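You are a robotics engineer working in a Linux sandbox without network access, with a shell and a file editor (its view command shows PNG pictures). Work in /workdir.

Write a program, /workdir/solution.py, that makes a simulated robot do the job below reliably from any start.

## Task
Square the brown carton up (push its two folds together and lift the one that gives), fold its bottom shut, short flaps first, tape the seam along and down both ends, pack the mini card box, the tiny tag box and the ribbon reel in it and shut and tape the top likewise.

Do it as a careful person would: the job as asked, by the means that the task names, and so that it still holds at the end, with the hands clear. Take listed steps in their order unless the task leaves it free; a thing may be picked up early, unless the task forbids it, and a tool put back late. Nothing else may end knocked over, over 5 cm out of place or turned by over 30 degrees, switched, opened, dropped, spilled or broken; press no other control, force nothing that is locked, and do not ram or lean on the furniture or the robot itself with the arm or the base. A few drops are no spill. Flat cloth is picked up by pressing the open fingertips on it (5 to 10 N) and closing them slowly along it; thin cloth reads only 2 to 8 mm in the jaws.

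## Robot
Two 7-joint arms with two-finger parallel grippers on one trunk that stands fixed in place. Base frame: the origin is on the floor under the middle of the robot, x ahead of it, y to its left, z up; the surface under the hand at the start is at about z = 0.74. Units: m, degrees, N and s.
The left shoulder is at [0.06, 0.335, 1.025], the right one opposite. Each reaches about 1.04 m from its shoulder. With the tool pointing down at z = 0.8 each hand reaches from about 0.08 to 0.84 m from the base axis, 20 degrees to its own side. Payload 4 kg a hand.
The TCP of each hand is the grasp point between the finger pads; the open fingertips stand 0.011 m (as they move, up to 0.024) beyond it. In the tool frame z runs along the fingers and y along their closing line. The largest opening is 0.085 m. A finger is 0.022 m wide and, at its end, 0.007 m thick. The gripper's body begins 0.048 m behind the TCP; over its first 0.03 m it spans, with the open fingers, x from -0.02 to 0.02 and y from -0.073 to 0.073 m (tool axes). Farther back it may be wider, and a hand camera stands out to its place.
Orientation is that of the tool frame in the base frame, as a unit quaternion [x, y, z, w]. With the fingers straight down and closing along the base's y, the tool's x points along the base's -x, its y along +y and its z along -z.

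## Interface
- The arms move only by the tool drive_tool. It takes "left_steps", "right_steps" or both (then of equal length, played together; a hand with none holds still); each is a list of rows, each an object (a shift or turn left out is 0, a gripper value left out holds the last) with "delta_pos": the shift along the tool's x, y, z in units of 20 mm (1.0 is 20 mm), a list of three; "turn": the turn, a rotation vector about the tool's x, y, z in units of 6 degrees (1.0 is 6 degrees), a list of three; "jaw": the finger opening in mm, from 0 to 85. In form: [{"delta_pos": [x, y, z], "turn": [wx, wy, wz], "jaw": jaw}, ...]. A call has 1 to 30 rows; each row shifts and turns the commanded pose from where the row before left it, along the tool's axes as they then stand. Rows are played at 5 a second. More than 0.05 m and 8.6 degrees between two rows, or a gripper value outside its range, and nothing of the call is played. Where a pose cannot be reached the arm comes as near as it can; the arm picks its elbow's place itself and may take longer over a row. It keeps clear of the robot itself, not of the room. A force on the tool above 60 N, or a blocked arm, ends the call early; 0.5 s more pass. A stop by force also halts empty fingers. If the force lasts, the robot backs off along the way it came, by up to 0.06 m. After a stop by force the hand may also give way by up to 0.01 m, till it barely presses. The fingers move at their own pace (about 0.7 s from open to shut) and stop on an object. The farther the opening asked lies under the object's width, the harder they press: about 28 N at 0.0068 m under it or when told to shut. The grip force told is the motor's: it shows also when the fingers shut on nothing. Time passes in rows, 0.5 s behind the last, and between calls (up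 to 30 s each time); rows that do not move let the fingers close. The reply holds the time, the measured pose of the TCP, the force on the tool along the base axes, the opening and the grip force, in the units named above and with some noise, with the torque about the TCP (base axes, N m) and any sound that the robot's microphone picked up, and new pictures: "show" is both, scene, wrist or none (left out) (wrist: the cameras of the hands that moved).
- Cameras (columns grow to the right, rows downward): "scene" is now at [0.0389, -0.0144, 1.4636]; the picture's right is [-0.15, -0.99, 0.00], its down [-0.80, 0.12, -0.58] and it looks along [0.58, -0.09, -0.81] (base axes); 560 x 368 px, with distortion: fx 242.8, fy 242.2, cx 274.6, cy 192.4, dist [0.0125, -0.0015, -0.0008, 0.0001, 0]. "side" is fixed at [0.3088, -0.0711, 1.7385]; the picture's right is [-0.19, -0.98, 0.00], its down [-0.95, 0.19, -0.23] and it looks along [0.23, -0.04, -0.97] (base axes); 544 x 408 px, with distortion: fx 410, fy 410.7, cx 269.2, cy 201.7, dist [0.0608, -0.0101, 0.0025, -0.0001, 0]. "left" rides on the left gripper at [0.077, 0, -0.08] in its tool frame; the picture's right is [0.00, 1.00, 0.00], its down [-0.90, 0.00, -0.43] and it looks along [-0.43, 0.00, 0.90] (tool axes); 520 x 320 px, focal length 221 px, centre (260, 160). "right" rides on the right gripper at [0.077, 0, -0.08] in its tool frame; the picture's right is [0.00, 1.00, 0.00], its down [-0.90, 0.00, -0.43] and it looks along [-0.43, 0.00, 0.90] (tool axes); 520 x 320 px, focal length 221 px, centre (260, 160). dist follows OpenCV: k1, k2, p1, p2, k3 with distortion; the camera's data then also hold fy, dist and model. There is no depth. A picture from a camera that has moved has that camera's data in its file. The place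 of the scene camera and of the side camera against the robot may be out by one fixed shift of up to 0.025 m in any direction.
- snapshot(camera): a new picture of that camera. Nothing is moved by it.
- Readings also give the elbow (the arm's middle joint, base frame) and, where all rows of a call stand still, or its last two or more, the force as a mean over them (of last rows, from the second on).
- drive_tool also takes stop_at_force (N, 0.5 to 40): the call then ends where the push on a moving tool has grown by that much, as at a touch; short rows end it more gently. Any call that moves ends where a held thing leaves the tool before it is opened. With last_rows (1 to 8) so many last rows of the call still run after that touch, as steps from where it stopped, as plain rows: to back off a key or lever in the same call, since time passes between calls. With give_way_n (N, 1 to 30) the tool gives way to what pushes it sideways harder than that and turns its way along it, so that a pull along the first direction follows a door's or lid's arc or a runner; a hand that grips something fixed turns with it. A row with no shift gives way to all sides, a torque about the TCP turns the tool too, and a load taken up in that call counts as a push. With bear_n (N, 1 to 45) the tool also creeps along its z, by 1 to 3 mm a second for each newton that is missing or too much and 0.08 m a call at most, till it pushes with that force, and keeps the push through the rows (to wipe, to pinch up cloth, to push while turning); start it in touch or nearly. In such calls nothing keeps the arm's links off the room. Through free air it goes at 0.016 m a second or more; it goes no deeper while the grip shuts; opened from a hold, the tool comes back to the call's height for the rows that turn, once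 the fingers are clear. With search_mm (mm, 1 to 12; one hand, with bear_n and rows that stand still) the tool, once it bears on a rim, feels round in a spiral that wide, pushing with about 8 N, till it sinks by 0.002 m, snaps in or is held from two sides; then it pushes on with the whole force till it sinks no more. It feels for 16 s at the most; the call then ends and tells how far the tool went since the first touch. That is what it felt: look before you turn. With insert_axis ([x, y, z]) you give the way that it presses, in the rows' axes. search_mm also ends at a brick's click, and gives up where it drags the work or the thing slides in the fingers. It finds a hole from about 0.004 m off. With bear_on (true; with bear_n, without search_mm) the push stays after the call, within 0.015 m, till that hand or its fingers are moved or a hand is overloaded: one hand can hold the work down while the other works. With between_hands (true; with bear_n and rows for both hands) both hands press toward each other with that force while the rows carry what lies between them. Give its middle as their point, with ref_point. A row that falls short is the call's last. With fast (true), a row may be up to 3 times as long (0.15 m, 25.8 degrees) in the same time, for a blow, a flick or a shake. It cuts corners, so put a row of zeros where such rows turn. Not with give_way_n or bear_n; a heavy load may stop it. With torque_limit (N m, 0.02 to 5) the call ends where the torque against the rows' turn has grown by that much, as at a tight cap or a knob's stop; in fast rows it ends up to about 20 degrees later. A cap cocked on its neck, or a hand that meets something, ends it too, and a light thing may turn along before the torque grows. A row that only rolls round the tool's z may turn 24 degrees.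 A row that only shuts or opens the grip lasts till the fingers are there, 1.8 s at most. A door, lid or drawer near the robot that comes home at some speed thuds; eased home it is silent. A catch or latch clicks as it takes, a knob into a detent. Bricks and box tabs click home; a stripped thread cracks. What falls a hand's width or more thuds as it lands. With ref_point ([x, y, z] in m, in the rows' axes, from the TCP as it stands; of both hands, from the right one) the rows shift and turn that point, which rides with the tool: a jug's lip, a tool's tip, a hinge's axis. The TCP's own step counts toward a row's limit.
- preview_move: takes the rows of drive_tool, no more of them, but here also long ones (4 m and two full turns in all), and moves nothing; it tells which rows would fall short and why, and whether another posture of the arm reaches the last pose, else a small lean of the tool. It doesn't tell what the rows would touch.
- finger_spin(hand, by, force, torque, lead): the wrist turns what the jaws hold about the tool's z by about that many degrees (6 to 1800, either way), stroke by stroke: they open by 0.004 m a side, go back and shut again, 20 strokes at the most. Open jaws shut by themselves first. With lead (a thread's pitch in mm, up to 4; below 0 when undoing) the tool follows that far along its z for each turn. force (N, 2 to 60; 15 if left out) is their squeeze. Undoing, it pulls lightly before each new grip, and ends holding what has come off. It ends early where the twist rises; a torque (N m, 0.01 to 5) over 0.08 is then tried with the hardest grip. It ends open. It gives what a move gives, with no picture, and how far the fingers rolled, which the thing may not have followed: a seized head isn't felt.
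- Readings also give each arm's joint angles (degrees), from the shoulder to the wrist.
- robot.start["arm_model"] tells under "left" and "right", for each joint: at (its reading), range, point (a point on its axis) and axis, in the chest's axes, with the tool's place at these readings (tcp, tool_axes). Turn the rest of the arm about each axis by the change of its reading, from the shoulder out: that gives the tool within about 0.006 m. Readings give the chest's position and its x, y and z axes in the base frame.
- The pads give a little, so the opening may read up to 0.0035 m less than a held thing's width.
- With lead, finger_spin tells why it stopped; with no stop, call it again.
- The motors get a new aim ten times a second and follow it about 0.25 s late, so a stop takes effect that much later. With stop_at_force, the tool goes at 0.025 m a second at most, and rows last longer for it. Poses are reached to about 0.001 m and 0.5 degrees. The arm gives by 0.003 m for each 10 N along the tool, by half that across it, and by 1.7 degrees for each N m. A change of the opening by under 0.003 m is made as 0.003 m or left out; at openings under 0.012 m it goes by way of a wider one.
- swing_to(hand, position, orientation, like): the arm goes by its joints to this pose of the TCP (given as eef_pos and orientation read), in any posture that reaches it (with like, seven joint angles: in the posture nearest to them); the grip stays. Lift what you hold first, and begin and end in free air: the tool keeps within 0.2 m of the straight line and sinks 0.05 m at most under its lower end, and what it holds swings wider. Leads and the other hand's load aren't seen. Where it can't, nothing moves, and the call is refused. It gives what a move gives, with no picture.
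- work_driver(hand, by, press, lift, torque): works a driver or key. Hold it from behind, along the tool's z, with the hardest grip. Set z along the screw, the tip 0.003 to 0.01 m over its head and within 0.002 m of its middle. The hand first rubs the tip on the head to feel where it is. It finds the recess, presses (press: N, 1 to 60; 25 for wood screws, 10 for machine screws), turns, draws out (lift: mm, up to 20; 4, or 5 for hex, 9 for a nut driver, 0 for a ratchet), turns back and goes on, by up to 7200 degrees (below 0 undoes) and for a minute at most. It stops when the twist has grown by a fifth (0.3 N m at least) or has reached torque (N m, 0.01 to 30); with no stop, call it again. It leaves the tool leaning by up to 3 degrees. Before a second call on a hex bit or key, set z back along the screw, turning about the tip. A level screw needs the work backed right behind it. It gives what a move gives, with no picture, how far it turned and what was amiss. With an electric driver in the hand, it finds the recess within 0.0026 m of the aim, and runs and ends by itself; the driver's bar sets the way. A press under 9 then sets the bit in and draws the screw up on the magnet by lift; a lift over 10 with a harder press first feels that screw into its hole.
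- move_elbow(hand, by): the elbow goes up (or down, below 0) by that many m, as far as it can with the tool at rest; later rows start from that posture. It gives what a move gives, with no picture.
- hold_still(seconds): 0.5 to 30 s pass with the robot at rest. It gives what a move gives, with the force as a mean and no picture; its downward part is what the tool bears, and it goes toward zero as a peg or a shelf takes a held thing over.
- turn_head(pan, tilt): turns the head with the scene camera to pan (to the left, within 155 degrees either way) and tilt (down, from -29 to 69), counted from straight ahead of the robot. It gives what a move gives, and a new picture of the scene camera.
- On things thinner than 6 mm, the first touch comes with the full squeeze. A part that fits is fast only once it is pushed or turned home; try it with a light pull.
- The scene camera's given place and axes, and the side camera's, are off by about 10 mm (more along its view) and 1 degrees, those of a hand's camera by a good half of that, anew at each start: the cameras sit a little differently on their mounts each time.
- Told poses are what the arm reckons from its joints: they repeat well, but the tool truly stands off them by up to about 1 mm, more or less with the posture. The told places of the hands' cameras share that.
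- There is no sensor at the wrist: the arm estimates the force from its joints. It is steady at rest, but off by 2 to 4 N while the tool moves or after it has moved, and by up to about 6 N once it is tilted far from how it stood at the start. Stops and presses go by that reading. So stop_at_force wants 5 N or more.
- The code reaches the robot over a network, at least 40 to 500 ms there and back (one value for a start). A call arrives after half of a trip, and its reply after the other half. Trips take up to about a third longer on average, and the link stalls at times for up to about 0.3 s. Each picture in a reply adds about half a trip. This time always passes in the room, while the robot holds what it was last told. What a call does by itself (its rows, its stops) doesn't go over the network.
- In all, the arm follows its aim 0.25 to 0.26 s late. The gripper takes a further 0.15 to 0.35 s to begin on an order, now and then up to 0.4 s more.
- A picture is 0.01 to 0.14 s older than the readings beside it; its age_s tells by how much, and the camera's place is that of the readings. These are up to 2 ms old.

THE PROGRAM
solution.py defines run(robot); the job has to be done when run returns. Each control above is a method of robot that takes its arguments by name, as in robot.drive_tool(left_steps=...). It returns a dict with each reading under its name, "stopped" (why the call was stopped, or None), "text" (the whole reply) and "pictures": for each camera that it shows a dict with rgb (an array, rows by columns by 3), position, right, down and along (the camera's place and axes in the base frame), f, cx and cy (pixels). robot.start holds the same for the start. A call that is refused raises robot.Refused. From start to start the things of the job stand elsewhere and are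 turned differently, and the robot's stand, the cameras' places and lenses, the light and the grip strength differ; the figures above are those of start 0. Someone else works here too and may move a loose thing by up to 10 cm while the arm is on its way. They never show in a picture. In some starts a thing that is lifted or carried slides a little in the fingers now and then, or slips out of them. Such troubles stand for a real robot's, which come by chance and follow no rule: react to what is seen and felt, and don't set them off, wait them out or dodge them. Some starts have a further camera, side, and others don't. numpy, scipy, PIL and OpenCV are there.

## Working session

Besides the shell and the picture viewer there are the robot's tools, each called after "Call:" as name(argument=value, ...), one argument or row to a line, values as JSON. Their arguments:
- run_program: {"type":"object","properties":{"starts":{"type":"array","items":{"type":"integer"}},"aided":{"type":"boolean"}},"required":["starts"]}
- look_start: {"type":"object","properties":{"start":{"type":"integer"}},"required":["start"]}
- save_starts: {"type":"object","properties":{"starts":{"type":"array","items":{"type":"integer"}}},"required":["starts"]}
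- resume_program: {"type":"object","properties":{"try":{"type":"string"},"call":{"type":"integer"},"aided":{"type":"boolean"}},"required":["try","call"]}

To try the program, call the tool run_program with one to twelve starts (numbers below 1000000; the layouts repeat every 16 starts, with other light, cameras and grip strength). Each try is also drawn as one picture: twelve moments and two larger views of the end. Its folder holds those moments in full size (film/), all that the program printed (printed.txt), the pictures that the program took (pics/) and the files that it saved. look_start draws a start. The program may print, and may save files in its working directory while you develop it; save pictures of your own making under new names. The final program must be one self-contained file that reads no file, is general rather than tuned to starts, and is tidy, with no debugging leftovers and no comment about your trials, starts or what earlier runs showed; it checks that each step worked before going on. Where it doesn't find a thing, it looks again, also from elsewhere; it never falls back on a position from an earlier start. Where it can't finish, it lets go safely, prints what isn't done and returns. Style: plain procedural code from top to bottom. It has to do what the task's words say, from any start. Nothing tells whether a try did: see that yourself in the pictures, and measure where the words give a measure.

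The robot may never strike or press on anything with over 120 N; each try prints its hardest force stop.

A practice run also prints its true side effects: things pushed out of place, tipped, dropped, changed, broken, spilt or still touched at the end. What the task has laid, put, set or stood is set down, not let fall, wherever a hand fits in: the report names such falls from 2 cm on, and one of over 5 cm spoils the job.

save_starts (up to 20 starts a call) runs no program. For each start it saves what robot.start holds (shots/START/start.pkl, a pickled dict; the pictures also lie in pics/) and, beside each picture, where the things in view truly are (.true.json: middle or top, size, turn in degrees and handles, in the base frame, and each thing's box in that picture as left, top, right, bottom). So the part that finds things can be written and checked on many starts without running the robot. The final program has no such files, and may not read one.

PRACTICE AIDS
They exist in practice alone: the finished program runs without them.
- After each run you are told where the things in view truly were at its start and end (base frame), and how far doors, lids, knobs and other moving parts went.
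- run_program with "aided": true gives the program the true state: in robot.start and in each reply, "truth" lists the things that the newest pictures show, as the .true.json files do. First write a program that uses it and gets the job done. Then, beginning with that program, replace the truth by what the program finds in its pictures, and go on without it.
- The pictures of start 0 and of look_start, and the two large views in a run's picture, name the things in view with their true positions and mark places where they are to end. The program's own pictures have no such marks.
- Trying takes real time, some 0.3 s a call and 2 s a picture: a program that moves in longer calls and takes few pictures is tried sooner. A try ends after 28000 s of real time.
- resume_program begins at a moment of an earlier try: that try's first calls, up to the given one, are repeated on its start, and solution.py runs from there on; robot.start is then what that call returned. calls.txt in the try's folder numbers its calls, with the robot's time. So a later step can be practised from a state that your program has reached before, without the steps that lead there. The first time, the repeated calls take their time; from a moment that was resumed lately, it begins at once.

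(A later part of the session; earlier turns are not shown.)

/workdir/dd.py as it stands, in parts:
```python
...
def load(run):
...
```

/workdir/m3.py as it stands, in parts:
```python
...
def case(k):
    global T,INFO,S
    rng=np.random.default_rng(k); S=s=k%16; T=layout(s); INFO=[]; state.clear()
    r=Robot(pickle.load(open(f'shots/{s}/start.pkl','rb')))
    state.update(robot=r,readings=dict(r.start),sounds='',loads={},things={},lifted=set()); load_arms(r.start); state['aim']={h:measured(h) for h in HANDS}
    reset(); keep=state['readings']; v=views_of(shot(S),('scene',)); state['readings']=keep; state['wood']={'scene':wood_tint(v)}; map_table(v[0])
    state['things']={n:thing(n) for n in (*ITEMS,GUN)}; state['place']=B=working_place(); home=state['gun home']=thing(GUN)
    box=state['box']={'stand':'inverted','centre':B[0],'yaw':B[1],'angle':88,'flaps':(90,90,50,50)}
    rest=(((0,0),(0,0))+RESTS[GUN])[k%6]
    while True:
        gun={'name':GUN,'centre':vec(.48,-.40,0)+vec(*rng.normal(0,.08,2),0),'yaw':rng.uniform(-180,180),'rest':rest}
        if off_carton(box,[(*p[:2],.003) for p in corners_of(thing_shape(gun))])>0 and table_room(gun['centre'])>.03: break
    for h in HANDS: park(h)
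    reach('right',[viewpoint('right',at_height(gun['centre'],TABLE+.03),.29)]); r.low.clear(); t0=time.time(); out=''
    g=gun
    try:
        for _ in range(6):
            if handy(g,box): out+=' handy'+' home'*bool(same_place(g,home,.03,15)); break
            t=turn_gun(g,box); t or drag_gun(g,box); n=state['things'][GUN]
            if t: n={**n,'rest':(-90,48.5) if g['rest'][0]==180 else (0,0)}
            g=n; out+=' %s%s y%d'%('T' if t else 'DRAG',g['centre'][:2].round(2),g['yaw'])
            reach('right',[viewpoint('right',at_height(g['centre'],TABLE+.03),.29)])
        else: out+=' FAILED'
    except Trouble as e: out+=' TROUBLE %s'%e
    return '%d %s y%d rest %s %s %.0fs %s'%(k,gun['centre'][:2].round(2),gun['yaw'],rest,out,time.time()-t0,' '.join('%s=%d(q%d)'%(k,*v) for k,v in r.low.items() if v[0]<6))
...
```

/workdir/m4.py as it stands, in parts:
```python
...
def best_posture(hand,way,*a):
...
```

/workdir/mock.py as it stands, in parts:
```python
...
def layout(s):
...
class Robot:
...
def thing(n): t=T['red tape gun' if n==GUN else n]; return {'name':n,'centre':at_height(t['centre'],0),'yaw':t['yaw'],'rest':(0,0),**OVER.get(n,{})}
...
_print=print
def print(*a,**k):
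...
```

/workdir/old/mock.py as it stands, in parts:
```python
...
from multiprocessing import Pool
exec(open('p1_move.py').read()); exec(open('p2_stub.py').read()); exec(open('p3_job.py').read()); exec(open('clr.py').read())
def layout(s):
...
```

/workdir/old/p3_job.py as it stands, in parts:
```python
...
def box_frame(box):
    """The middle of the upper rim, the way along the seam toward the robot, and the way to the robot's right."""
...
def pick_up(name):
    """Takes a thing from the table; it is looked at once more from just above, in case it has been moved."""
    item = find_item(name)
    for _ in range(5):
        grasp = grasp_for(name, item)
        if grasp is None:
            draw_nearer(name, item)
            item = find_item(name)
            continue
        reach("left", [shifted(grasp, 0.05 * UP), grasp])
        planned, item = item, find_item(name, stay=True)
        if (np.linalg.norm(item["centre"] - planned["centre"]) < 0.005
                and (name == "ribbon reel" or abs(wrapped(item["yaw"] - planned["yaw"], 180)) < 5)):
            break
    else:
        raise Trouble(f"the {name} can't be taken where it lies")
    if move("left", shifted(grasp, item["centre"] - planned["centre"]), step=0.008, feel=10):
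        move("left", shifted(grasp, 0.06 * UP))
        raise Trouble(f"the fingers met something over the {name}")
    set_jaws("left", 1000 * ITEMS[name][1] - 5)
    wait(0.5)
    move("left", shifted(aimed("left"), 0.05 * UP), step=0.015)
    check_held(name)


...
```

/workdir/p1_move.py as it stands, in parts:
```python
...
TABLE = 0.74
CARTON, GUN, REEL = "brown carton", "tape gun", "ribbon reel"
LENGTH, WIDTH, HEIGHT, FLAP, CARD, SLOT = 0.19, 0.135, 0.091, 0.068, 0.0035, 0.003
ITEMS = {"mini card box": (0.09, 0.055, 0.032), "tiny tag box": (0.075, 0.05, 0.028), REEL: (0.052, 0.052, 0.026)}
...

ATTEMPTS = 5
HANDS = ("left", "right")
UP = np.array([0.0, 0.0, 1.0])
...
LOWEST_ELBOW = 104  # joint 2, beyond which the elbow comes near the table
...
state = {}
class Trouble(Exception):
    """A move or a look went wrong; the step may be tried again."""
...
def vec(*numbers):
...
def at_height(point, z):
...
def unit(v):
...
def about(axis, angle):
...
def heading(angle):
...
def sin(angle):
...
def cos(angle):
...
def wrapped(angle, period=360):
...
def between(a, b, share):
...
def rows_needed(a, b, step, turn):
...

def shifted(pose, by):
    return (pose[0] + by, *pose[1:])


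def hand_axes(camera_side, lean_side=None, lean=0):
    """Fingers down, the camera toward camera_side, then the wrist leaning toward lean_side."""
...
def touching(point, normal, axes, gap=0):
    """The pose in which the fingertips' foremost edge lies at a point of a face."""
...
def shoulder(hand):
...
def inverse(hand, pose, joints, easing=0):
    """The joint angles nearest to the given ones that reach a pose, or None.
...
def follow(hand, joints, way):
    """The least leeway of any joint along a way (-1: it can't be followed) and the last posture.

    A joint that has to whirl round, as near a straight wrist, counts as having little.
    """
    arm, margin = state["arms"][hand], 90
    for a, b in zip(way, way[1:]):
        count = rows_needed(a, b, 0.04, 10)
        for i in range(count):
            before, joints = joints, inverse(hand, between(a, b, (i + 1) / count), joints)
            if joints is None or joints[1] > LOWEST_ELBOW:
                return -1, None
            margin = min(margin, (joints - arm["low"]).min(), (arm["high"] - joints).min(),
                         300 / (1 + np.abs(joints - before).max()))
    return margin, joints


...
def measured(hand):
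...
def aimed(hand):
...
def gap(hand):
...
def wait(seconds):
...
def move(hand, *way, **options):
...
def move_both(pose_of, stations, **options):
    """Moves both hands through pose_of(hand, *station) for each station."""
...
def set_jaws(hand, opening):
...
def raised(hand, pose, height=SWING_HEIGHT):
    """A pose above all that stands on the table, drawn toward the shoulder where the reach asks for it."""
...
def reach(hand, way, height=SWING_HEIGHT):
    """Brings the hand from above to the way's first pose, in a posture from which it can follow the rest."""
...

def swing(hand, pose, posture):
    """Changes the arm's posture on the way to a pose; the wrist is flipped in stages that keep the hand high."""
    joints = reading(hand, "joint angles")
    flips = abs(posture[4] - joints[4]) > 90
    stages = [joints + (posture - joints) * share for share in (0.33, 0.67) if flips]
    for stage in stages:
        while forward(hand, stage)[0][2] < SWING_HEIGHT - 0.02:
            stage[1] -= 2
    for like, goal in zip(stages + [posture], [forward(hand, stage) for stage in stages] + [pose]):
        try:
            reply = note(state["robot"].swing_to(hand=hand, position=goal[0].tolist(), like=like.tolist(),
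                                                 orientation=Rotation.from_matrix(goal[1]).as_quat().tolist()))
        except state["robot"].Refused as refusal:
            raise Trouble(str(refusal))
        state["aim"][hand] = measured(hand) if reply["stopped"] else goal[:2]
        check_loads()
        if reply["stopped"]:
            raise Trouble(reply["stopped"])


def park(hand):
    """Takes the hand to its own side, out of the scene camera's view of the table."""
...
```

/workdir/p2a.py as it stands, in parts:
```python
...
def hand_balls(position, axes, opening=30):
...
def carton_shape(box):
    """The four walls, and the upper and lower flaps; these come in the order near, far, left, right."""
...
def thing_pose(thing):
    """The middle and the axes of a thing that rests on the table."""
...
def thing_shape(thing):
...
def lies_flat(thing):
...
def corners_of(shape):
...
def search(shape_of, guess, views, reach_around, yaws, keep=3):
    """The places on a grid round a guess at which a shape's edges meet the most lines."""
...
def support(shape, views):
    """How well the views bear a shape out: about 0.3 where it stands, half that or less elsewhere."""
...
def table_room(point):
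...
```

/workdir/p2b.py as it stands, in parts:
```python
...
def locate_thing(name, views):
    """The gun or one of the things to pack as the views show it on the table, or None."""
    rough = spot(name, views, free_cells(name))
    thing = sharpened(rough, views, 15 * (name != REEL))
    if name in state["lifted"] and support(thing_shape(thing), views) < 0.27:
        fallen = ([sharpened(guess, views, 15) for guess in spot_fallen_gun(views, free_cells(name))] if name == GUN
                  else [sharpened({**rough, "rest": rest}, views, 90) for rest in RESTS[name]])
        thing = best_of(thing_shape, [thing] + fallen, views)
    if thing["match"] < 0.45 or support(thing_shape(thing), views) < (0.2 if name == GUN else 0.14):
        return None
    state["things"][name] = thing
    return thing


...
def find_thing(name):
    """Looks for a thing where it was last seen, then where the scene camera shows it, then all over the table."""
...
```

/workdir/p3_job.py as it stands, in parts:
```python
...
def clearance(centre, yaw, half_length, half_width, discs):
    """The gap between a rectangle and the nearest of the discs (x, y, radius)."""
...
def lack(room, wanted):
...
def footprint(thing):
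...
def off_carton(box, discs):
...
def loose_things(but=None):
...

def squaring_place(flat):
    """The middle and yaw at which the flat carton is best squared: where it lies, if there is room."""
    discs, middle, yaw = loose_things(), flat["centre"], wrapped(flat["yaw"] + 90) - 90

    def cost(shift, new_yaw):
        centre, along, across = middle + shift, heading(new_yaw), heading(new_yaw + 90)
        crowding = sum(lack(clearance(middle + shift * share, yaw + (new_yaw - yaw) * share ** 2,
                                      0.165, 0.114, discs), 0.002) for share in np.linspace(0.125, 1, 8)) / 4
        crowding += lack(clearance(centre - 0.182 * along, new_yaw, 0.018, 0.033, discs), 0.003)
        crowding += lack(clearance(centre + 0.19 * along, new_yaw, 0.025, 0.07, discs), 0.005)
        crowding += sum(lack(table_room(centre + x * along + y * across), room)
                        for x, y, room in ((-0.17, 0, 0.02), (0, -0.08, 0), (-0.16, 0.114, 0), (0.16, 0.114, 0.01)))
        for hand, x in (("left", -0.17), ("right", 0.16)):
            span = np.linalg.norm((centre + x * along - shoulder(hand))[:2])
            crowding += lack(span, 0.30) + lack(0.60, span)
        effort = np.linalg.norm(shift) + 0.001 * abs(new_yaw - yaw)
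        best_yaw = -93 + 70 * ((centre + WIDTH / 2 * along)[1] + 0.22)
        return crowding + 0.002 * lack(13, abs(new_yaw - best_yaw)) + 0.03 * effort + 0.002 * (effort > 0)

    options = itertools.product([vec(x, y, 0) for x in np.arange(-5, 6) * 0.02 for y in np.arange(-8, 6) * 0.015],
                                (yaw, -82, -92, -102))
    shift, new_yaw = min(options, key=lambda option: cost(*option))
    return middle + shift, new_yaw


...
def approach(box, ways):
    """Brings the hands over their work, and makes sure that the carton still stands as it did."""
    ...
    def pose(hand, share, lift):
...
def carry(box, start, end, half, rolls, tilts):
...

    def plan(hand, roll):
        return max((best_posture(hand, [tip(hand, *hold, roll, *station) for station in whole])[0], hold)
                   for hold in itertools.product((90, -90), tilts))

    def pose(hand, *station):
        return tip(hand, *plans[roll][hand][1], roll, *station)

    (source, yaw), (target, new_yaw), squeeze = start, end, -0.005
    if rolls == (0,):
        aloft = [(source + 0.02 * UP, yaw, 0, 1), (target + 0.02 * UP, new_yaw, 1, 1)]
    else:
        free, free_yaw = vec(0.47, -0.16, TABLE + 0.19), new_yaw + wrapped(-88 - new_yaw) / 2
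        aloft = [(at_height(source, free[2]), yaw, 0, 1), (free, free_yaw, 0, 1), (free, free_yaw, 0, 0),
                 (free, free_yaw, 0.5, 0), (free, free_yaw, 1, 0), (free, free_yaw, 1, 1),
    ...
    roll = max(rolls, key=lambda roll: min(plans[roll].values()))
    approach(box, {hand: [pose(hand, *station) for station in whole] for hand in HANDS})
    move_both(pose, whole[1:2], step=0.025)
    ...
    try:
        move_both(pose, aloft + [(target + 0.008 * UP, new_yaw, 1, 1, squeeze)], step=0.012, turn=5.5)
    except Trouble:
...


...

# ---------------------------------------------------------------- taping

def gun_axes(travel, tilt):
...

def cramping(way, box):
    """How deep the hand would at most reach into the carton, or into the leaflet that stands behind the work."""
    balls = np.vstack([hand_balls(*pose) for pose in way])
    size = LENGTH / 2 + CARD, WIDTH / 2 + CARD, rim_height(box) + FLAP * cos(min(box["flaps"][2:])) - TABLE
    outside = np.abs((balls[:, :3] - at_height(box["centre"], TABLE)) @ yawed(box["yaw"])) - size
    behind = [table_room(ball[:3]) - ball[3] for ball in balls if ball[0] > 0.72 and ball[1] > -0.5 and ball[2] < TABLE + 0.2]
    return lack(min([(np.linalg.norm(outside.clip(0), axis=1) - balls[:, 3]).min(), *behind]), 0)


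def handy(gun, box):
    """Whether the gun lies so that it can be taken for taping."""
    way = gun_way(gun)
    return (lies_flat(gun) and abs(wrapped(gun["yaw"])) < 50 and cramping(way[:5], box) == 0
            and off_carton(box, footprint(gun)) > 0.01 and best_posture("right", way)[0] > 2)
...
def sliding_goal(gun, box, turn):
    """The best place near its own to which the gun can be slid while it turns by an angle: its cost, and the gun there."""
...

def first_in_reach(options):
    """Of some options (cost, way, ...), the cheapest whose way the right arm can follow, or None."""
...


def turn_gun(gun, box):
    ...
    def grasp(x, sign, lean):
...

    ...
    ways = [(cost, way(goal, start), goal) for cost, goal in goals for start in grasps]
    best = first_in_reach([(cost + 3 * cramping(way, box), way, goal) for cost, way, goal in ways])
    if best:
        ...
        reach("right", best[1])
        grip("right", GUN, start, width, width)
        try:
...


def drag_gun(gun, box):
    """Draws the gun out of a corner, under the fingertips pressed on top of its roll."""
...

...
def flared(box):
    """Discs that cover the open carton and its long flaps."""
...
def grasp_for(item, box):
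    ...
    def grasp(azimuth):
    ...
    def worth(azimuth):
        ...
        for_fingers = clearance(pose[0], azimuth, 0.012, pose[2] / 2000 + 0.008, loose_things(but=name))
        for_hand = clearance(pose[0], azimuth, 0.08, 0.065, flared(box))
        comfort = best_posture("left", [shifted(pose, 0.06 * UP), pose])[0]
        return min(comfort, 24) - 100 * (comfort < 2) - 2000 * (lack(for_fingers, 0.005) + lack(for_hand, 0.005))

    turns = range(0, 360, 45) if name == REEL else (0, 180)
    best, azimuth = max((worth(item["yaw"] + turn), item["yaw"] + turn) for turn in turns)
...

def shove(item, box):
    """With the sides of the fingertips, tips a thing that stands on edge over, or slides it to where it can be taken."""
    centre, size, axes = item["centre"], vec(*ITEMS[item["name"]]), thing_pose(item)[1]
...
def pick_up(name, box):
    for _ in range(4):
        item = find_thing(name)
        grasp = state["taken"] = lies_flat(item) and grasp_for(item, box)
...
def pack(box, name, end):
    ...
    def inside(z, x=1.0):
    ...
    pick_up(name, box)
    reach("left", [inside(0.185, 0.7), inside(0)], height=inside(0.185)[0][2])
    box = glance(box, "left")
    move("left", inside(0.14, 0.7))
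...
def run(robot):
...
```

```bash
cd /workdir && export OMP_NUM_THREADS=1 OPENBLAS_NUM_THREADS=1 && cat > m5.py <<'EOF'
import sys
args=sys.argv[1:]; sys.argv=sys.argv[:1]
src=open('mock.py').read().split("if __name__")[0]; exec(src)
S=s=10; T=layout(s); INFO=[]; state.clear()
r=Robot(pickle.load(open(f'shots/{s}/start.pkl','rb')))
state.update(pickle.load(open('runs/053_start10/state_218.pkl','rb'))); state.update(robot=r,readings=dict(r.start)); state['aim']={h:measured(h) for h in HANDS}
for h in HANDS: park(h)
def worth(src,yaw,place,new_yaw,free,free_yaw,tilts=(40,52,62),half=WIDTH/2+CARD,rolls=(180,-180),why=False):
    def tip(hand, first, tilt, roll, point, yaw, rolled, tilted, out):
        inward, angle = heading(yaw) * (1 if hand == "left" else -1), first + rolled * roll
        level = about(heading(yaw), angle) @ np.column_stack([UP, np.cross(inward, UP), inward])
        edge = (0.011 * abs(cos(angle)) + 0.007 * abs(sin(angle))) * UP
        tilting = about(np.cross(UP, inward), tilted * tilt)
        return point - inward * (half + out) + edge - tilting @ (edge + 0.024 * inward), tilting @ level, 0
    source=at_height(src,TABLE+.084); target=at_height(place,TABLE+.079); squeeze=-.005
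    aloft = [(at_height(source, free[2]), yaw, 0, 1), (free, free_yaw, 0, 1), (free, free_yaw, 0, 0),
                 (free, free_yaw, 0.5, 0), (free, free_yaw, 1, 0), (free, free_yaw, 1, 1), (at_height(target, free[2]), new_yaw, 1, 1)]
    aloft = [(*station, squeeze) for station in aloft]
    down, away = (target - 0.002 * UP, new_yaw, 1, 1), (target + 0.15 * UP, new_yaw, 1, 1, 0.04)
    whole = [(source + 0.13 * UP, yaw, 0, 1, 0.04), (source, yaw, 0, 1, 0.025), (source, yaw, 0, 1, squeeze), *aloft, (*down, squeeze), (*down, 0.03), away]
    if why:
        h='left'; roll=rolls[0]
        for f in (90,-90):
            for t in tilts:
                way=[tip(h,f,t,roll,*st) for st in whole]; m,q=best_posture(h,way)
                if m<0 or q is None: continue
                q=follow(h,q,[raised(h,way[0]),way[0]])[1]; _print(f,t,round(m))
                for a,b in zip(way,way[1:]): m,q=follow(h,q,[a,b]); _print('    ',round(m),q.round().astype(int))
    res={roll:[max(best_posture(h,[tip(h,f,t,roll,*st) for st in whole])[0] for f in (90,-90) for t in tilts) for h in HANDS] for roll in rolls}
    return max(res.values(),key=min)
P=[((.49,-.21),204),((.428,-.138),212),((.45,-.12),216),((.47,-.14),214)]
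def one(a):
    free,fy=a
    return '%s %s: '%(free,fy)+'  '.join('%3d/%3d'%tuple(worth(vec(*p,0),y+90,vec(*p,0),y+90,vec(*free),fy+360,rolls=(-180,))) for p,y in P)
if __name__=='__main__':
    A=[((x,y,z),fy) for x,y,z in ((.47,-.16,1.0),(.47,-.16,1.04),(.52,-.16,1.0),(.47,-.22,1.0),(.52,-.22,1.0),(.52,-.10,1.0),(.52,-.16,1.04),(.56,-.16,1.0),(.42,-.16,1.0)) for fy in (-62,-73,-84,-95)]
    for l in Pool(2).imap(one,A): _print(l,flush=True)
EOF
time python3 m5.py
```

```text
(0.47, -0.16, 1.0) -62:  -1/  4    3/  4    3/  4    3/  4
(0.47, -0.16, 1.0) -73:   7/ 30    5/ 31   16/ 31   16/ 30
(0.47, -0.16, 1.0) -84:  28/ 29    0/ 32    0/ 29    5/ 29
(0.47, -0.16, 1.0) -95:   0/ 29   -1/ 31   -1/ 29    4/ 29
(0.47, -0.16, 1.04) -62:   3/  3    3/  3    3/  3    3/  3
(0.47, -0.16, 1.04) -73:  26/ 30    0/ 30    6/ 30    7/ 30
(0.47, -0.16, 1.04) -84:  20/ 29   26/ 32    0/ 29   26/ 29
(0.47, -0.16, 1.04) -95:   0/ 27   -1/ 29   -1/ 28   -1/ 27
(0.52, -0.16, 1.0) -62:   7/  1    5/  1    4/  1    5/  1
(0.52, -0.16, 1.0) -73:  17/ 29    2/ 29   24/ 29   16/ 29
(0.52, -0.16, 1.0) -84:  19/ 29   -1/ 32    0/ 29    0/ 29
(0.52, -0.16, 1.0) -95:   0/ 27   -1/ 29   -1/ 28    4/ 27
(0.47, -0.22, 1.0) -62:  -1/ -1    0/ -1    0/ -1    5/ -1
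(0.47, -0.22, 1.0) -73:   7/  7    7/  7    5/  7    5/  7
(0.47, -0.22, 1.0) -84:  26/ 30   24/ 32    6/ 31   18/ 30
(0.47, -0.22, 1.0) -95:   0/ 29   -1/ 32   -1/ 29    1/ 29
(0.52, -0.22, 1.0) -62:  -1/ -1    0/ -1    0/ -1    5/ -1
(0.52, -0.22, 1.0) -73:  16/  6   16/  5    5/  6    5/  6
(0.52, -0.22, 1.0) -84:  17/ 30    0/ 32    0/ 31    5/ 30
(0.52, -0.22, 1.0) -95:   0/ 29   -1/ 32   -1/ 29    0/ 29
(0.52, -0.1, 1.0) -62:  16/ 24    7/ 24    7/ 24    6/ 24
(0.52, -0.1, 1.0) -73:  27/ 29    0/ 31    5/ 29    5/ 29
(0.52, -0.1, 1.0) -84:   0/ 27   -1/ 29   -1/ 28    4/ 27
(0.52, -0.1, 1.0) -95:   0/ 27   -1/ 29   -1/ 28    4/ 27
(0.52, -0.16, 1.04) -62:   7/  0    7/  0    6/  0    6/  0
(0.52, -0.16, 1.04) -73:  27/ 28    0/ 28    6/ 28    7/ 28
(0.52, -0.16, 1.04) -84:  20/ 28    0/ 29    0/ 28    5/ 28
(0.52, -0.16, 1.04) -95:   0/ 27   -1/ 29   -1/ 28   -1/ 27
(0.56, -0.16, 1.0) -62:   7/ -1    6/ -1    4/ -1    5/ -1
(0.56, -0.16, 1.0) -73:  24/ 27    7/ 27   16/ 27   17/ 27
(0.56, -0.16, 1.0) -84:   0/ 29   -1/ 29   -1/ 29    0/ 29
(0.56, -0.16, 1.0) -95:   0/ 27   -1/ 29   -1/ 28    4/ 27
(0.42, -0.16, 1.0) -62:  -1/  7   -1/  7   -1/  7   -1/  7
(0.42, -0.16, 1.0) -73:   5/ 30    4/ 32    4/ 31    5/ 30
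(0.42, -0.16, 1.0) -84:  26/ 30    0/ 32    5/ 30    5/ 30
(0.42, -0.16, 1.0) -95:   0/ 29   -1/ 32   -1/ 29    4/ 29
real	2m47.543s
user	5m28.876s
sys	0m0.156s
```

```bash
cd /workdir && for s in 0 2 8; do echo == $s; grep -E 'turn_over.carry' runs/053_start$s/log.txt | grep -v 'reach:3[0-9]* r\| r \[' | sed -E 's/  +/ /g; s/\[ /[/g; s/turn_over.carry//; s/ T \[[^]]*\]//' | cut -c1-150 | head -14; done; grep -h TEXT runs/05[23]*/log.txt | grep -v 'heard' | cut -c1-150 | sort | uniq -c | sort -rn | head
```

```text
== 0
 #311 t970 .reach:380 l [0.436 -0.079 0.975] e [0 1 0] 0.1 F [0 -1 4] g0.0 q [32 20 -9 111 -40 19 -31]
 #316 t980 :1346 l [0.442 -0.093 0.845] e [0 1 -1] 0.1 F [0 0 3] g0.0 q [15 42 -36 116 -44 -9 -17]
 #317 t982 :1347 l [0.454 -0.117 0.845] e [-1 3 -1] 0.4 F [-3 4 6] g0.0 q [21 42 -30 111 -46 -6 -16]
 #320 t1001 :1349 l [0.455 -0.129 0.847] e [-1 3 -1] 0.5 F [-2 4 2] g0.0 q [26 41 -24 109 -146 2 -97]
 #321 t1004 :1353 l [0.449 -0.117 0.839] e [0 0 1] 0.2 F [1 -2 4] g0.0 q [26 40 -21 112 -146 6 -97]
 #322 t1005 :1354 l [0.437 -0.091 0.992] e [0 0 1] 0.1 F [2 1 1] g0.0 q [1 29 -55 106 -150 -21 -93]
== 2
 #209 t690 .reach:380 l [0.439 -0.05 0.976] e [1 0 0] 0.2 F [0 -1 1] g0.0 q [24 18 -13 113 -44 20 -22]
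 #215 t701 :1346 l [0.445 -0.065 0.846] e [0 -1 0] 0.4 F [-1 0 1] g0.0 q [4 45 -46 118 -52 -13 -1]
 #216 t703 :1347 l [0.457 -0.089 0.846] e [0 2 0] 0.3 F [-4 7 4] g0.0 q [11 44 -40 114 -56 -9 0]
 #219 t722 :1349 l [0.441 -0.103 0.848] e [-1 2 -1] 0.4 F [-5 7 2] g0.0 q [31 37 -15 115 -149 8 -101]
 #220 t724 :1353 l [0.435 -0.092 0.84 ] e [1 -1 1] 0.2 F [0 0 2] g0.0 q [33 37 -12 118 -149 12 -100]
 #221 t726 :1354 l [0.422 -0.066 0.992] e [1 -1 1] 0.3 F [-1 0 1] g0.0 q [-1 24 -54 112 -149 -18 -99]
== 8
 #354 swing .reach:384 left [27. -2. -14. 122. 137. -15. -40.] [24. -2. -17. 122. 135. -15. -38.]
 #355 t1180 .reach:385 l [0.392 -0.032 0.97 ] e [0 0 -1] 0.1 F [1 1 1] g0.0 q [52 12 12 136 36 -21 63]
 #360 t1192 :1346 l [0.4 -0.044 0.842] e [0 1 1] 0.1 F [0 0 1] g0.0 q [56 39 18 140 22 -52 75]
 #361 t1194 :1347 l [0.416 -0.066 0.841] e [-2 3 0] 0.2 F [-3 3 3] g0.0 q [56 40 17 135 22 -47 74]
 #364 t1211 :1349 l [0.415 -0.061 0.842] e [-2 3 -2] 0.3 F [-2 4 0] g0.0 q [24 41 -22 135 2 -41 -71]
 #365 t1214 :1353 l [0.408 -0.049 0.834] e [0 1 0] 0.4 F [-1 0 2] g0.0 q [24 43 -22 137 3 -46 -70]
 #366 t1216 :1354 l [0.391 -0.027 0.984] e [-1 0 -2] 0.4 F [0 -1 0] g0.0 q [2 14 -43 134 13 -13 -87]
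      2  # TEXT left hand out of reach, approached as far as the arm can: row 15 (row 15: joint 4 at its end (1 is at the shoulder); short by 0.008 m and 0.0 
      1  # TEXT right hand out of reach, approached as far as the arm can: row 7 (row 7: joint 5, 6 at its end (1 is at the shoulder); short by 0.005 m and 0.
      1  # TEXT right hand out of reach, approached as far as the arm can: row 15 (row 15: joint 7 at its end (1 is at the shoulder); short by 0.015 m and 0.0
      1  # TEXT right hand out of reach, approached as far as the arm can: row 15 (row 15: joint 7 at its end (1 is at the shoulder); short by 0.014 m and 0.0
      1  # TEXT right hand out of reach, approached as far as the arm can: row 15 (row 15: joint 7 at its end (1 is at the shoulder); short by 0.004 m and 0.0
      1  # TEXT left hand out of reach, approached as far as the arm can: row 15 (row 15: joint 4 at its end (1 is at the shoulder); short by 0.015 m and 0.0 
      1  # TEXT left hand out of reach, approached as far as the arm can: row 15 (row 15: joint 4 at its end (1 is at the shoulder); short by 0.007 m and 0.0 
```

```bash
cd /workdir && export OMP_NUM_THREADS=1 OPENBLAS_NUM_THREADS=1 && python3 - <<'EOF'
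import sys
exec(open('m5.py').read().split("if __name__=='__main__':\n    A")[0])
for free,fy,(p,y) in (((.47,-.16,.93),-77,P[0]),((.47,-.22,1.0),-84,P[1])):
    _print(free,fy,p); worth(vec(*p,0),y+90,vec(*p,0),y+90,vec(*free),fy+360,rolls=(-180,),why=True,tilts=(40,52))
EOF
```

```text
(0.47, -0.16, 0.93) -77 (0.49, -0.21)
(0.47, -0.22, 1.0) -84 (0.428, -0.138)
90 40 0
     0 [ 46  38   5 145  18 -54  87]
     5 [ 48  38   5 140  17 -49  86]
     6 [ 23   9 -23 128  53  -8  48]
     7 [ 10  30 -30  99 130 -30   1]
     6 [-12  66 -54 115  69 -41  98]
     30 [-20  82 -74 115  59 -20  28]
     30 [-21  93 -86 115  20 -10 -15]
     18 [ -6  40 -60  99  -5  21 -37]
     18 [ -2  14 -54 127 -22  -5 -55]
     7 [ 15  49 -41 138 -13 -49 -50]
     0 [ 13  50 -41 145 -10 -55 -51]
     1 [-12  16 -63 137 -13 -14 -62]
```

```bash
cd /workdir && cat ed.py && python3 - <<'EOF'
from ed import *
import re
def rep(f,a,b):
    s=open(f).read(); assert s.count(a)==1,(f,a[:60],s.count(a)); open(f,'w').write(s.replace(a,b))
def repfn(f,name,new):
    s=open(f).read(); m=re.search(r'^def %s\(.*?(?=^\S|\Z)'%name,s,re.S|re.M)
    m=re.search(r'^def %s\(.*?\n(?=\n\n(?:def |# |@))'%name,s,re.S|re.M); open(f,'w').write(s[:m.start()]+new.lstrip('\n')+s[m.end():])
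open('ed2.py','w').write('''import re
def rep(f,a,b):
    s=open(f).read(); assert s.count(a)==1,(f,a[:60],s.count(a)); open(f,'w').write(s.replace(a,b))
def repfn(f,name,new):
    s=open(f).read(); m=re.search(r'^def %s\\(.*?\\n(?=\\n\\n(?:def |# |@)|\\Z)'%name,s,re.S|re.M); assert m,name
    end=m.end()+(2 if not new else 0); open(f,'w').write(s[:m.start()]+new.lstrip('\\n')+s[end:])
''')
EOF
python3 - <<'EOF'
import os; os.chdir('/workdir')
from ed2 import *
P='p3_job.py'
rep('p1_move.py','ATTEMPTS = 5','ATTEMPTS = 7')
rep('p1_move.py','''def shifted(pose, by):''','''def in_steps(way, step, turn):
    """The poses along a way behind its first, no farther apart than a step and a turn."""
    counts = [rows_needed(a, b, step, turn) for a, b in zip(way, way[1:])]
    return [between(a, b, (i + 1) / count) for a, b, count in zip(way, way[1:], counts) for i in range(count)]


def shifted(pose, by):''')
rep('p1_move.py','''    for a, b in zip(way, way[1:]):
        count = rows_needed(a, b, 0.04, 10)
        for i in range(count):
            before, joints = joints, inverse(hand, between(a, b, (i + 1) / count), joints)
            if joints is None or joints[1] > LOWEST_ELBOW:
                return -1, None
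            margin = min(margin, (joints - arm["low"]).min(), (arm["high"] - joints).min(),
                         300 / (1 + np.abs(joints - before).max()))
''','''    for pose in in_steps(way, 0.04, 10):
        before, joints = joints, inverse(hand, pose, joints)
        if joints is None or joints[1] > LOWEST_ELBOW:
            return -1, None
        margin = min(margin, (joints - arm["low"]).min(), (arm["high"] - joints).min(), 300 / (1 + np.abs(joints - before).max()))
''')
rep('p1_move.py','''def swing(hand, pose, posture):''','''def first_in_reach(hand, options):
    """Of some options (cost, way, ...), the cheapest whose way the arm can follow, or None."""
    return next((option for option in sorted(options, key=lambda option: option[0]) if best_posture(hand, option[1])[0] > 4), None)


def swing(hand, pose, posture):''')
repfn(P,'first_in_reach','')
repfn(P,'cramping','')
rep(P,'''def squaring_place(flat):''','''def cramping(way, box):
    """How deep the hand would at most reach into the carton's card, or into the leaflet that stands behind the work."""
    balls = np.vstack([hand_balls(*pose) for pose in way[:1] + in_steps(way, 0.04, 30)])
    centres, radii = balls[:, :3], balls[:, 3]
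    gaps = [table_room(ball[:3]) - ball[3] for ball in balls if ball[0] > 0.72 and ball[1] > -0.5 and ball[2] < TABLE + 0.2]
    for (corner, ahead, _, aside), _ in carton_shape(box):
        sides = np.array([ahead - corner, aside - corner])
        nearest = corner + ((centres - corner) @ np.linalg.pinv(sides)).clip(0, 1) @ sides
        gaps.append((np.linalg.norm(centres - nearest, axis=1) - radii).min() - CARD)
    return lack(min(gaps), 0)


def squaring_place(flat):''')
# carry
rep(P,'''    def plan(hand, roll):
        return max((best_posture(hand, [tip(hand, *hold, roll, *station) for station in whole])[0], hold)
                   for hold in itertools.product((90, -90), tilts))
''','''    def aloft(free, free_yaw):
        stations = [(source + 0.02 * UP, yaw, 0, 1), (target + 0.02 * UP, new_yaw, 1, 1)] if rolls == (0,) else [
            (at_height(source, free[2]), yaw, 0, 1),
            *[(free, free_yaw, rolled, tilted) for rolled, tilted in ((0, 1), (0, 0), (0.5, 0), (1, 0), (1, 1))],
            (at_height(target, free[2]), new_yaw, 1, 1)]
        return [(*station, squeeze) for station in stations]

    def plan(hand, roll):
        return max((best_posture(hand, [tip(hand, *hold, roll, *station) for station in whole])[0], hold)
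                   for hold in itertools.product((90, -90), tilts))
''')
s=open(P).read(); a=s.index('    if rolls == (0,):\n        aloft = '); b=s.index('    approach(box, {hand: [pose(hand, *station) for station in whole]')
s=s[:a]+'''    down, away = (target - 0.002 * UP, new_yaw, 1, 1), (target + 0.15 * UP, new_yaw, 1, 1, 0.04)
    for x, y, z, share in ((0.47, -0.16, 0.19, 0.5), (0.47, -0.16, 0.26, 0.5), (0.47, -0.2, 0.26, 0.8), (0.52, -0.16, 0.26, 0.4)):
        carried = aloft(vec(x, y, TABLE + z), new_yaw + wrapped(-88 - new_yaw) * share)
        whole = [(source + 0.13 * UP, yaw, 0, 1, 0.04), (source, yaw, 0, 1, 0.025), (source, yaw, 0, 1, squeeze), *carried,
                 (*down, squeeze), (*down, 0.03), away]
        plans = {roll: {hand: plan(hand, roll) for hand in HANDS} for roll in rolls}
        roll = max(rolls, key=lambda roll: min(plans[roll].values()))
        if min(plans[roll].values())[0] >= 0:
            break
'''+s[b:]
s=s.replace('move_both(pose, aloft + [(target','move_both(pose, carried + [(target')
open(P,'w').write(s)
# grip tolerance
repfn(P,'grip','''
def grip(hand, name, grasp, width, squeeze, leeway=2.2):
    """Lowers the open fingers round a thing and closes them to so much under its width (all in mm)."""
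    if move(hand, grasp, step=0.008, feel=10):
        raise Trouble(f"the fingers met something over the {name}")
    set_jaws(hand, width - squeeze)
    wait(0.5)
    if abs(gap(hand) - width + 0.5) > leeway:
        set_jaws(hand, grasp[2])
        raise Trouble(f"the fingers didn't close on the {name}")
    state["loads"][hand] = name, gap(hand)
    state["lifted"].add(name)
''')
rep(P,'grip("right", GUN, start, width, width)','grip("right", GUN, start, width, width, leeway=12)')
rep(P,'best = first_in_reach([(cost + 3','best = first_in_reach("right", [(cost + 3')
repfn(P,'drag_gun','')
rep(P,'''# ---------------------------------------------------------------- taping
''','''def drag(hand, thing, place, box):
    """Draws a thing over the table to a place, under the fingertips pressed on top of it (of the gun, on its roll)."""
    corners = corners_of(thing_shape(thing)[:2])
    top = at_height(corners.mean(axis=0), corners[:, 2].max())

    def way(azimuth, lean):
        start = touching(top, UP, hand_axes(heading(azimuth), heading(azimuth), lean), 20)
        end = shifted(start, place - thing["centre"])
        return [shifted(start, -0.07 * start[1][:, 2]), start, end, shifted(end, 0.07 * UP)]

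    ways = [(lean, way(azimuth, lean)) for azimuth in range(0, 360, 30) for lean in (-40, -22, 0, 22)]
    best = first_in_reach(hand, [(cramping(way, box) + 0.0001 * abs(lean), way) for lean, way in ways])
    if not best:
        raise Trouble(f"the {thing['name']} lies out of reach")
    _, start, end, away = best[1]
    reach(hand, best[1])
    move(hand, start, shifted(start, -0.015 * UP), step=0.006, feel=7)
    pressed = (aimed(hand)[0][2] - start[0][2] - 0.003) * UP
    move(hand, shifted(start, pressed), shifted(end, pressed), step=0.008)
    move(hand, away, step=0.015)
    thing["centre"] = place


# ---------------------------------------------------------------- taping
''')
rep(P,'            drag_gun(gun, box)','            drag("right", gun, sliding_goal(gun, box, 0)[1]["centre"], box)')
repfn(P,'flared','')
rep(P,'''        for_hand = clearance(pose[0], azimuth, 0.08, 0.065, flared(box))
        comfort = best_posture("left", [shifted(pose, 0.06 * UP), pose])[0]
        return min(comfort, 24) - 100 * (comfort < 2) - 2000 * (lack(for_fingers, 0.005) + lack(for_hand, 0.005))
''','''        comfort = best_posture("left", [shifted(pose, 0.06 * UP), pose])[0]
        crowding = lack(for_fingers, 0.005) + 10 * cramping([shifted(pose, 0.2 * UP), pose], box)
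        return min(comfort, 24) - 100 * (comfort < 2) - 2000 * crowding
''')
repfn(P,'shove','''
def roomy_place(item, box):
    """A place not far from a thing at which the left hand gets at it better."""
    def cost(place):
        span = np.linalg.norm((place - shoulder("left"))[:2])
        crowding = [lack(off_carton(box, [(*spot[:2], 0)]), 0.12) + lack(clearance(spot, 0, 0, 0, loose_things(item["name"])), 0.06)
                    for spot in np.linspace(place, item["centre"], 3, endpoint=False)]
        return np.mean(crowding) + 3 * lack(table_room(place), 0.06) + lack(span, 0.42) + lack(0.6, span)

    return min((item["centre"] + 0.09 * heading(angle) for angle in range(0, 360, 20)), key=cost)


def tip_over(item, box):
    """Tips a thing that stands on edge onto its face with the sides of the fingertips; tells whether there was room."""
    size, axes = vec(*ITEMS[item["name"]]), thing_pose(item)[1]
    top, outward = at_height(item["centre"], TABLE + abs(axes[2]) @ size - 0.014), at_height(item["centre"] - shoulder("left"), 0)

    def way(direction):
        fingers = hand_axes(direction * np.sign(direction @ outward), -unit(outward), 28)
        return [touching(top + (moved - size[2] / 2 - 0.011) * direction + lift * UP, UP, fingers, 22)
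                for moved, lift in ((-0.012, 0.06), (-0.012, 0), (0.035, 0), (0.025, 0.01), (0.015, 0.07))]

    falls = [(item["centre"] + 0.06 * direction, way(direction)) for direction in np.outer((1, -1), unit(at_height(axes[:, 2], 0)))]
    best = first_in_reach("left", [(-table_room(place), way) for place, way in falls
                                   if cramping(way, box) == 0 and off_carton(box, [(*place[:2], 0.04)]) > 0])
    if best:
        reach("left", best[1])
        move("left", best[1][1], step=0.008, feel=10)
        move("left", *best[1][2:], step=0.008)
    return bool(best)
''')
rep(P,'''    for _ in range(4):
        item = find_thing(name)''','''    for _ in range(5):
        item = find_thing(name)''')
rep(P,'''        shove(item, box)
''','''        if lies_flat(item) or not tip_over(item, box):
            drag("left", item, roomy_place(item, box), box)
''')
rep(P,'''    reach("left", [inside(0.185, 0.7), inside(0)], height=inside(0.185)[0][2])
''','''    beside = shifted(inside(0.185, 0), -0.15 * box_frame(box)[2])
    reach("left", [beside, inside(0.185, 0), inside(0.185, 0.7), inside(0)], height=beside[0][2])
    move("left", inside(0.185, 0), inside(0.185, 0.7), step=0.03)
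''')
rep('p2b.py','''    if thing["match"] < 0.45 or support(thing_shape(thing), views) < (0.2 if name == GUN else 0.14):
        return None''','''    clear = support(thing_shape(thing), views)
    if thing["match"] < (0.3 if clear > 0.26 else 0.45) or clear < (0.2 if name == GUN else 0.14):
        return None''')
EOF
sed -i 's/t or drag_gun(g,box); n=state\[.things.\]\[GUN\]/t or drag("right",g,sliding_goal(g,box,0)[1]["centre"],box); n=state["things"][GUN] if t else g/' m3.py
export OMP_NUM_THREADS=1 OPENBLAS_NUM_THREADS=1; time python3 mock.py 7 10 11 8 | cut -c1-400
```

```text
def sub(f,a,b,n=1):
    s=open(f).read(); assert s.count(a)>=1,(f,a); open(f,'w').write(s.replace(a,b) if n==0 else s.replace(a,b,n))
def cut(f,start,end,new):
    s=open(f).read(); i=s.index(start); j=s.index(end,i); open(f,'w').write(s[:i]+new+s[j:])
7 t=1024 sq [  0.42  -0.18 -85.  ]->[  0.42  -0.18 -85.  ] B [ 0.45 -0.12] 216 room 0.144 items 0.023
     low: reach:l=4(q5) fold_long_flap:l=7(q4) turn_over.carry.reach:r=3(q6) turn_over.carry:l~=-40(q3)
     near: fold_short_flaps.reach=32(cam/upper) fold_short_flaps=25(cam/hand) lay_tape=43(cam/tip) spread_long_flaps=14(knuck/cam)
     swings: park:r reach:l park:l reach:r park:r reach:l park:r fold_long_flap:r park:r fold_long_flap:r park:r reach:l park:r reach:l pack:l reach:l pack.pick_up.find_thing.look_at:l pack.pick_up:l pack:l park:r reach:l fold_long_flap:l fold_long_flap:r park:r reach:l fold_long_flap:r park:r lay_tape:l reach:l
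10 t=1034 sq [   0.33   -0.21 -105.  ]->[   0.39   -0.19 -102.  ] B [ 0.44 -0.16] 208 room 0.168 items 0.036
     low: turn_over.carry:l=6(q4)
     near: fold_short_flaps.reach=38(cam/upper) fold_short_flaps=25(cam/hand) lay_tape=43(cam/tip) spread_long_flaps=14(knuck/cam)
     swings: park:r park:l reach:r park:r reach:l square_up:l reach:l park:r reach:l fold_long_flap:r park:r lay_tape:l reach:l turn_over.carry:l park:r reach:l pack:l reach:l fold_long_flap:r park:r fold_long_flap:l fold_long_flap:r park:r reach:l lay_tape:l reach:l
11 t=1045 sq [   0.49   -0.23 -100.  ]->[   0.45   -0.25 -100.  ] B [ 0.49 -0.21] 204 room 0.148 items 0.033
     low: reach:l=1(q5) turn_over.carry:l=6(q5) turn_over.carry:l~=-23(q7)
     near: park.reach=43(cam/knuck) fold_short_flaps.reach=28(cam/upper) fold_short_flaps=25(cam/hand) lay_tape=43(cam/tip) spread_long_flaps=13(knuck/cam)
     swings: park:r reach:l reach:r park:r reach:l square_up:l reach:l park:r reach:l fold_long_flap:r park:r fold_long_flap:r park:r lay_tape:l reach:l park:r reach:l spread_long_flaps:l spread_long_flaps:r park:r reach:l pack:l reach:l pack.pick_up:l pack:l pack.pick_up:l pack:l fold_long_flap:r park:r fold_long_flap:r park:r lay_tape:l reach:l
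8 t=1043 sq [  0.42  -0.06 -97.  ]->[  0.42  -0.06 -97.  ] B [ 0.47 -0.14] 214 room 0.224 items 0.138
     low: turn_over.carry:l=4(q4)
     near: fold_short_flaps.reach=31(cam/upper) fold_short_flaps=25(cam/hand) lay_tape=43(cam/tip) spread_long_flaps=14(knuck/cam)
     swings: park:r reach:l park:l reach:r park:r reach:l park:r reach:l fold_long_flap:r park:r fold_long_flap:r park:r lay_tape:l reach:l turn_over.carry:l park:r reach:l pack.pick_up.find_thing.look_at:l pack.pick_up:l pack:l reach:l pack.pick_up:l pack.make_room:l reach:l park:r fold_long_flap:l fold_long_flap:r park:r reach:l fold_long_flap:l fold_long_flap:r park:r reach:l lay_tape:l reach:l
real	0m28.489s
user	0m54.814s
sys	0m0.293s
```

```bash
cd /workdir && export OMP_NUM_THREADS=1 OPENBLAS_NUM_THREADS=1 && cat > m6.py <<'EOF'
import sys
args=sys.argv[1:]; sys.argv=sys.argv[:1]
src=open('mock.py').read().split("if __name__")[0]; exec(src)
_fb=find_box; _thing=thing; _drag=drag; _pip=put_in_place; _ft=find_thing
def thing(n):
    t=_thing(n)
    if n!='brown carton': t['centre']=t['centre']+vec(*RNG.normal(0,.003,2),0)
    return t
def push(c,ok):
    for _ in range(50):
        p=c+RNG.uniform(.05,.1)*heading(RNG.uniform(0,360))
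        if ok(p): return p
    return c
def find_box(box):
    global N; N+=1
    box={**box,'centre':box['centre']+vec(*RNG.normal(0,.004,2),0),'yaw':box['yaw']+RNG.normal(0,1.7)}
    if N==EV and box['stand']!='lying':
        box['centre']=push(box['centre'],lambda p:table_room(p)>.1 and off_carton({**box,'centre':p},loose_things())>.0); INFO.append('[box moved %d %s]'%(N,box['centre'][:2].round(2)))
    return _fb(box)
def find_thing(n):
    if n==WHO and not state.get('moved'):
        state['moved']=1; t=state['things'][n]
        t['centre']=push(t['centre'],lambda p:table_room(p)>.05 and off_carton(state['box'],footprint({**t,'centre':p}))>.005 and clearance(p,0,0,0,loose_things(n))>.05); INFO.append('[%s moved %s]'%(n,t['centre'][:2].round(2)))
    return _ft(n)
def drag(h,t,p,b): INFO.append('drag %s %s->%s'%(t['name'],t['centre'][:2].round(2),p[:2].round(2))); _drag(h,t,p,b)
def case(k):
    global T,INFO,S,RNG,N,EV,WHO
    RNG=np.random.default_rng(k); S=s=k%16; T=layout(s); INFO=[]; state.clear(); N=0
    EV=RNG.integers(2,22) if k%3==1 else -1; WHO=list(ITEMS)[k//3%3] if k%3==2 and k%4 else GUN if k%3==2 else None
    r=Robot(pickle.load(open(f'shots/{s}/start.pkl','rb'))); t0=time.time()
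    try: run(r)
    except Exception as e:
        import traceback; INFO.append('ERROR %r in %s'%(e,[f.name for f in traceback.extract_tb(e.__traceback__)][2:]))
    I=[i for i in INFO[2:]]; I=[i for n,i in enumerate(I) if i not in I[:n]]
    return '%d(%d) %.0fs %s %s | %s'%(k,s,time.time()-t0,INFO[1][:22],' '.join(I),' '.join('%s=%d(q%d)'%(k,*v) for k,v in r.low.items() if v[0]<0 and '~' not in k and 'reach' not in k))
if __name__=='__main__':
    for l in Pool(2).imap(case,[int(a) for a in args]): print(l,flush=True)
EOF
time timeout 570 python3 m6.py $(seq 0 47) | cut -c1-260
```

```text
0(0) 16s B [ 0.49 -0.21] 204 ro  | 
1(1) 12s B [ 0.49 -0.21] 204 ro [box moved 11 [ 0.54 -0.28]] !! pack: the left arm can't reach its work !! Given up: pack failed 7 times. Not done: pack the three things, shut and tape its top. | 
2(2) 18s B [ 0.48 -0.18] 208 ro [mini card box moved [0.53 0.17]] | 
3(3) 17s B [ 0.49 -0.21] 204 ro  | 
4(4) 17s B [ 0.49 -0.21] 204 ro [box moved 16 [ 0.43 -0.22]] | 
5(5) 15s B [ 0.49 -0.21] 204 ro [tiny tag box moved [ 0.71 -0.01]] | 
6(6) 16s B [ 0.5  -0.21] 204 ro  | 
7(7) 18s B [ 0.45 -0.12] 216 ro drag mini card box [0.45 0.07]->[0.44 0.15] | 
8(8) 17s B [ 0.46 -0.12] 216 ro [tape gun moved [ 0.46 -0.29]] | 
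9(9) 16s B [ 0.49 -0.21] 204 ro  | lay_tape:r=-1(q0)
10(10) 13s B [ 0.44 -0.16] 208 ro [box moved 17 [ 0.47 -0.22]] | 
11(11) 17s B [ 0.49 -0.21] 204 ro [mini card box moved [0.49 0.06]] | 
12(12) 15s B [ 0.49 -0.21] 204 ro  | 
13(13) 14s B [ 0.49 -0.21] 204 ro  | 
14(14) 14s B [ 0.5  -0.21] 204 ro [tiny tag box moved [ 0.29 -0.02]] | 
15(15) 15s B [ 0.49 -0.21] 204 ro  | 
16(0) 15s B [ 0.49 -0.21] 204 ro [box moved 12 [ 0.57 -0.19]] | 
17(1) 15s B [ 0.49 -0.21] 204 ro [ribbon reel moved [0.72 0.09]] | 
18(2) 15s B [ 0.48 -0.18] 208 ro  | 
19(3) 15s B [ 0.49 -0.21] 204 ro [box moved 13 [ 0.5  -0.26]] | 
20(4) 15s B [ 0.49 -0.21] 204 ro [tape gun moved [ 0.48 -0.47]] | 
21(5) 15s B [ 0.49 -0.21] 204 ro  | 
22(6) 17s B [ 0.5  -0.21] 204 ro [box moved 17 [ 0.5  -0.14]] | 
23(7) 14s B [ 0.45 -0.12] 216 ro drag mini card box [0.46 0.07]->[0.44 0.16] [tiny tag box moved [0.32 0.  ]] | 
24(8) 14s B [ 0.47 -0.14] 214 ro  | 
25(9) 17s B [ 0.49 -0.21] 204 ro [box moved 12 [ 0.47 -0.12]] | 
26(10) 15s B [ 0.44 -0.16] 208 ro drag mini card box [0.45 0.04]->[0.5  0.12] [ribbon reel moved [0.55 0.11]] | 
27(11) 16s B [ 0.49 -0.21] 204 ro  | 
28(12) 16s B [ 0.49 -0.21] 204 ro [box moved 15 [ 0.54 -0.28]] | 
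29(13) 15s B [ 0.49 -0.21] 204 ro [mini card box moved [0.58 0.13]] | 
30(14) 16s B [ 0.5  -0.21] 204 ro  | 
31(15) 17s B [ 0.49 -0.21] 204 ro [box moved 12 [ 0.54 -0.23]] | 
32(0) 14s B [ 0.49 -0.21] 204 ro [tape gun moved [ 0.6  -0.49]] | 
33(1) 14s B [ 0.49 -0.21] 204 ro  | 
34(2) 15s B [ 0.48 -0.18] 208 ro [box moved 3 [ 0.46 -0.13]] !! put_in_place: the look after it shows it undone | 
35(3) 17s B [ 0.49 -0.21] 204 ro [ribbon reel moved [0.74 0.13]] | 
36(4) 15s B [ 0.49 -0.21] 204 ro  | 
37(5) 16s B [ 0.49 -0.21] 204 ro [box moved 5 [ 0.58 -0.21]] | 
38(6) 14s B [ 0.5  -0.21] 204 ro [mini card box moved [0.52 0.08]] | 
39(7) 14s B [ 0.45 -0.12] 216 ro  | 
40(8) 16s B [ 0.47 -0.14] 214 ro [box moved 13 [ 0.42 -0.12]] | 
41(9) 16s B [ 0.49 -0.21] 204 ro [tiny tag box moved [0.44 0.02]] | 
42(10) 14s B [ 0.44 -0.16] 208 ro  | 
43(11) 16s B [ 0.49 -0.21] 204 ro [box moved 12 [ 0.44 -0.23]] | 
44(12) 15s B [ 0.49 -0.21] 204 ro [tape gun moved [ 0.53 -0.38]] | 
45(13) 14s B [ 0.49 -0.21] 204 ro  | 
46(14) 17s B [ 0.5  -0.21] 204 ro [box moved 12 [ 0.45 -0.24]] | 
47(15) 13s B [ 0.49 -0.21] 204 ro [mini card box moved [0.54 0.02]] | 
real	6m12.771s
user	12m9.905s
sys	0m2.544s
```

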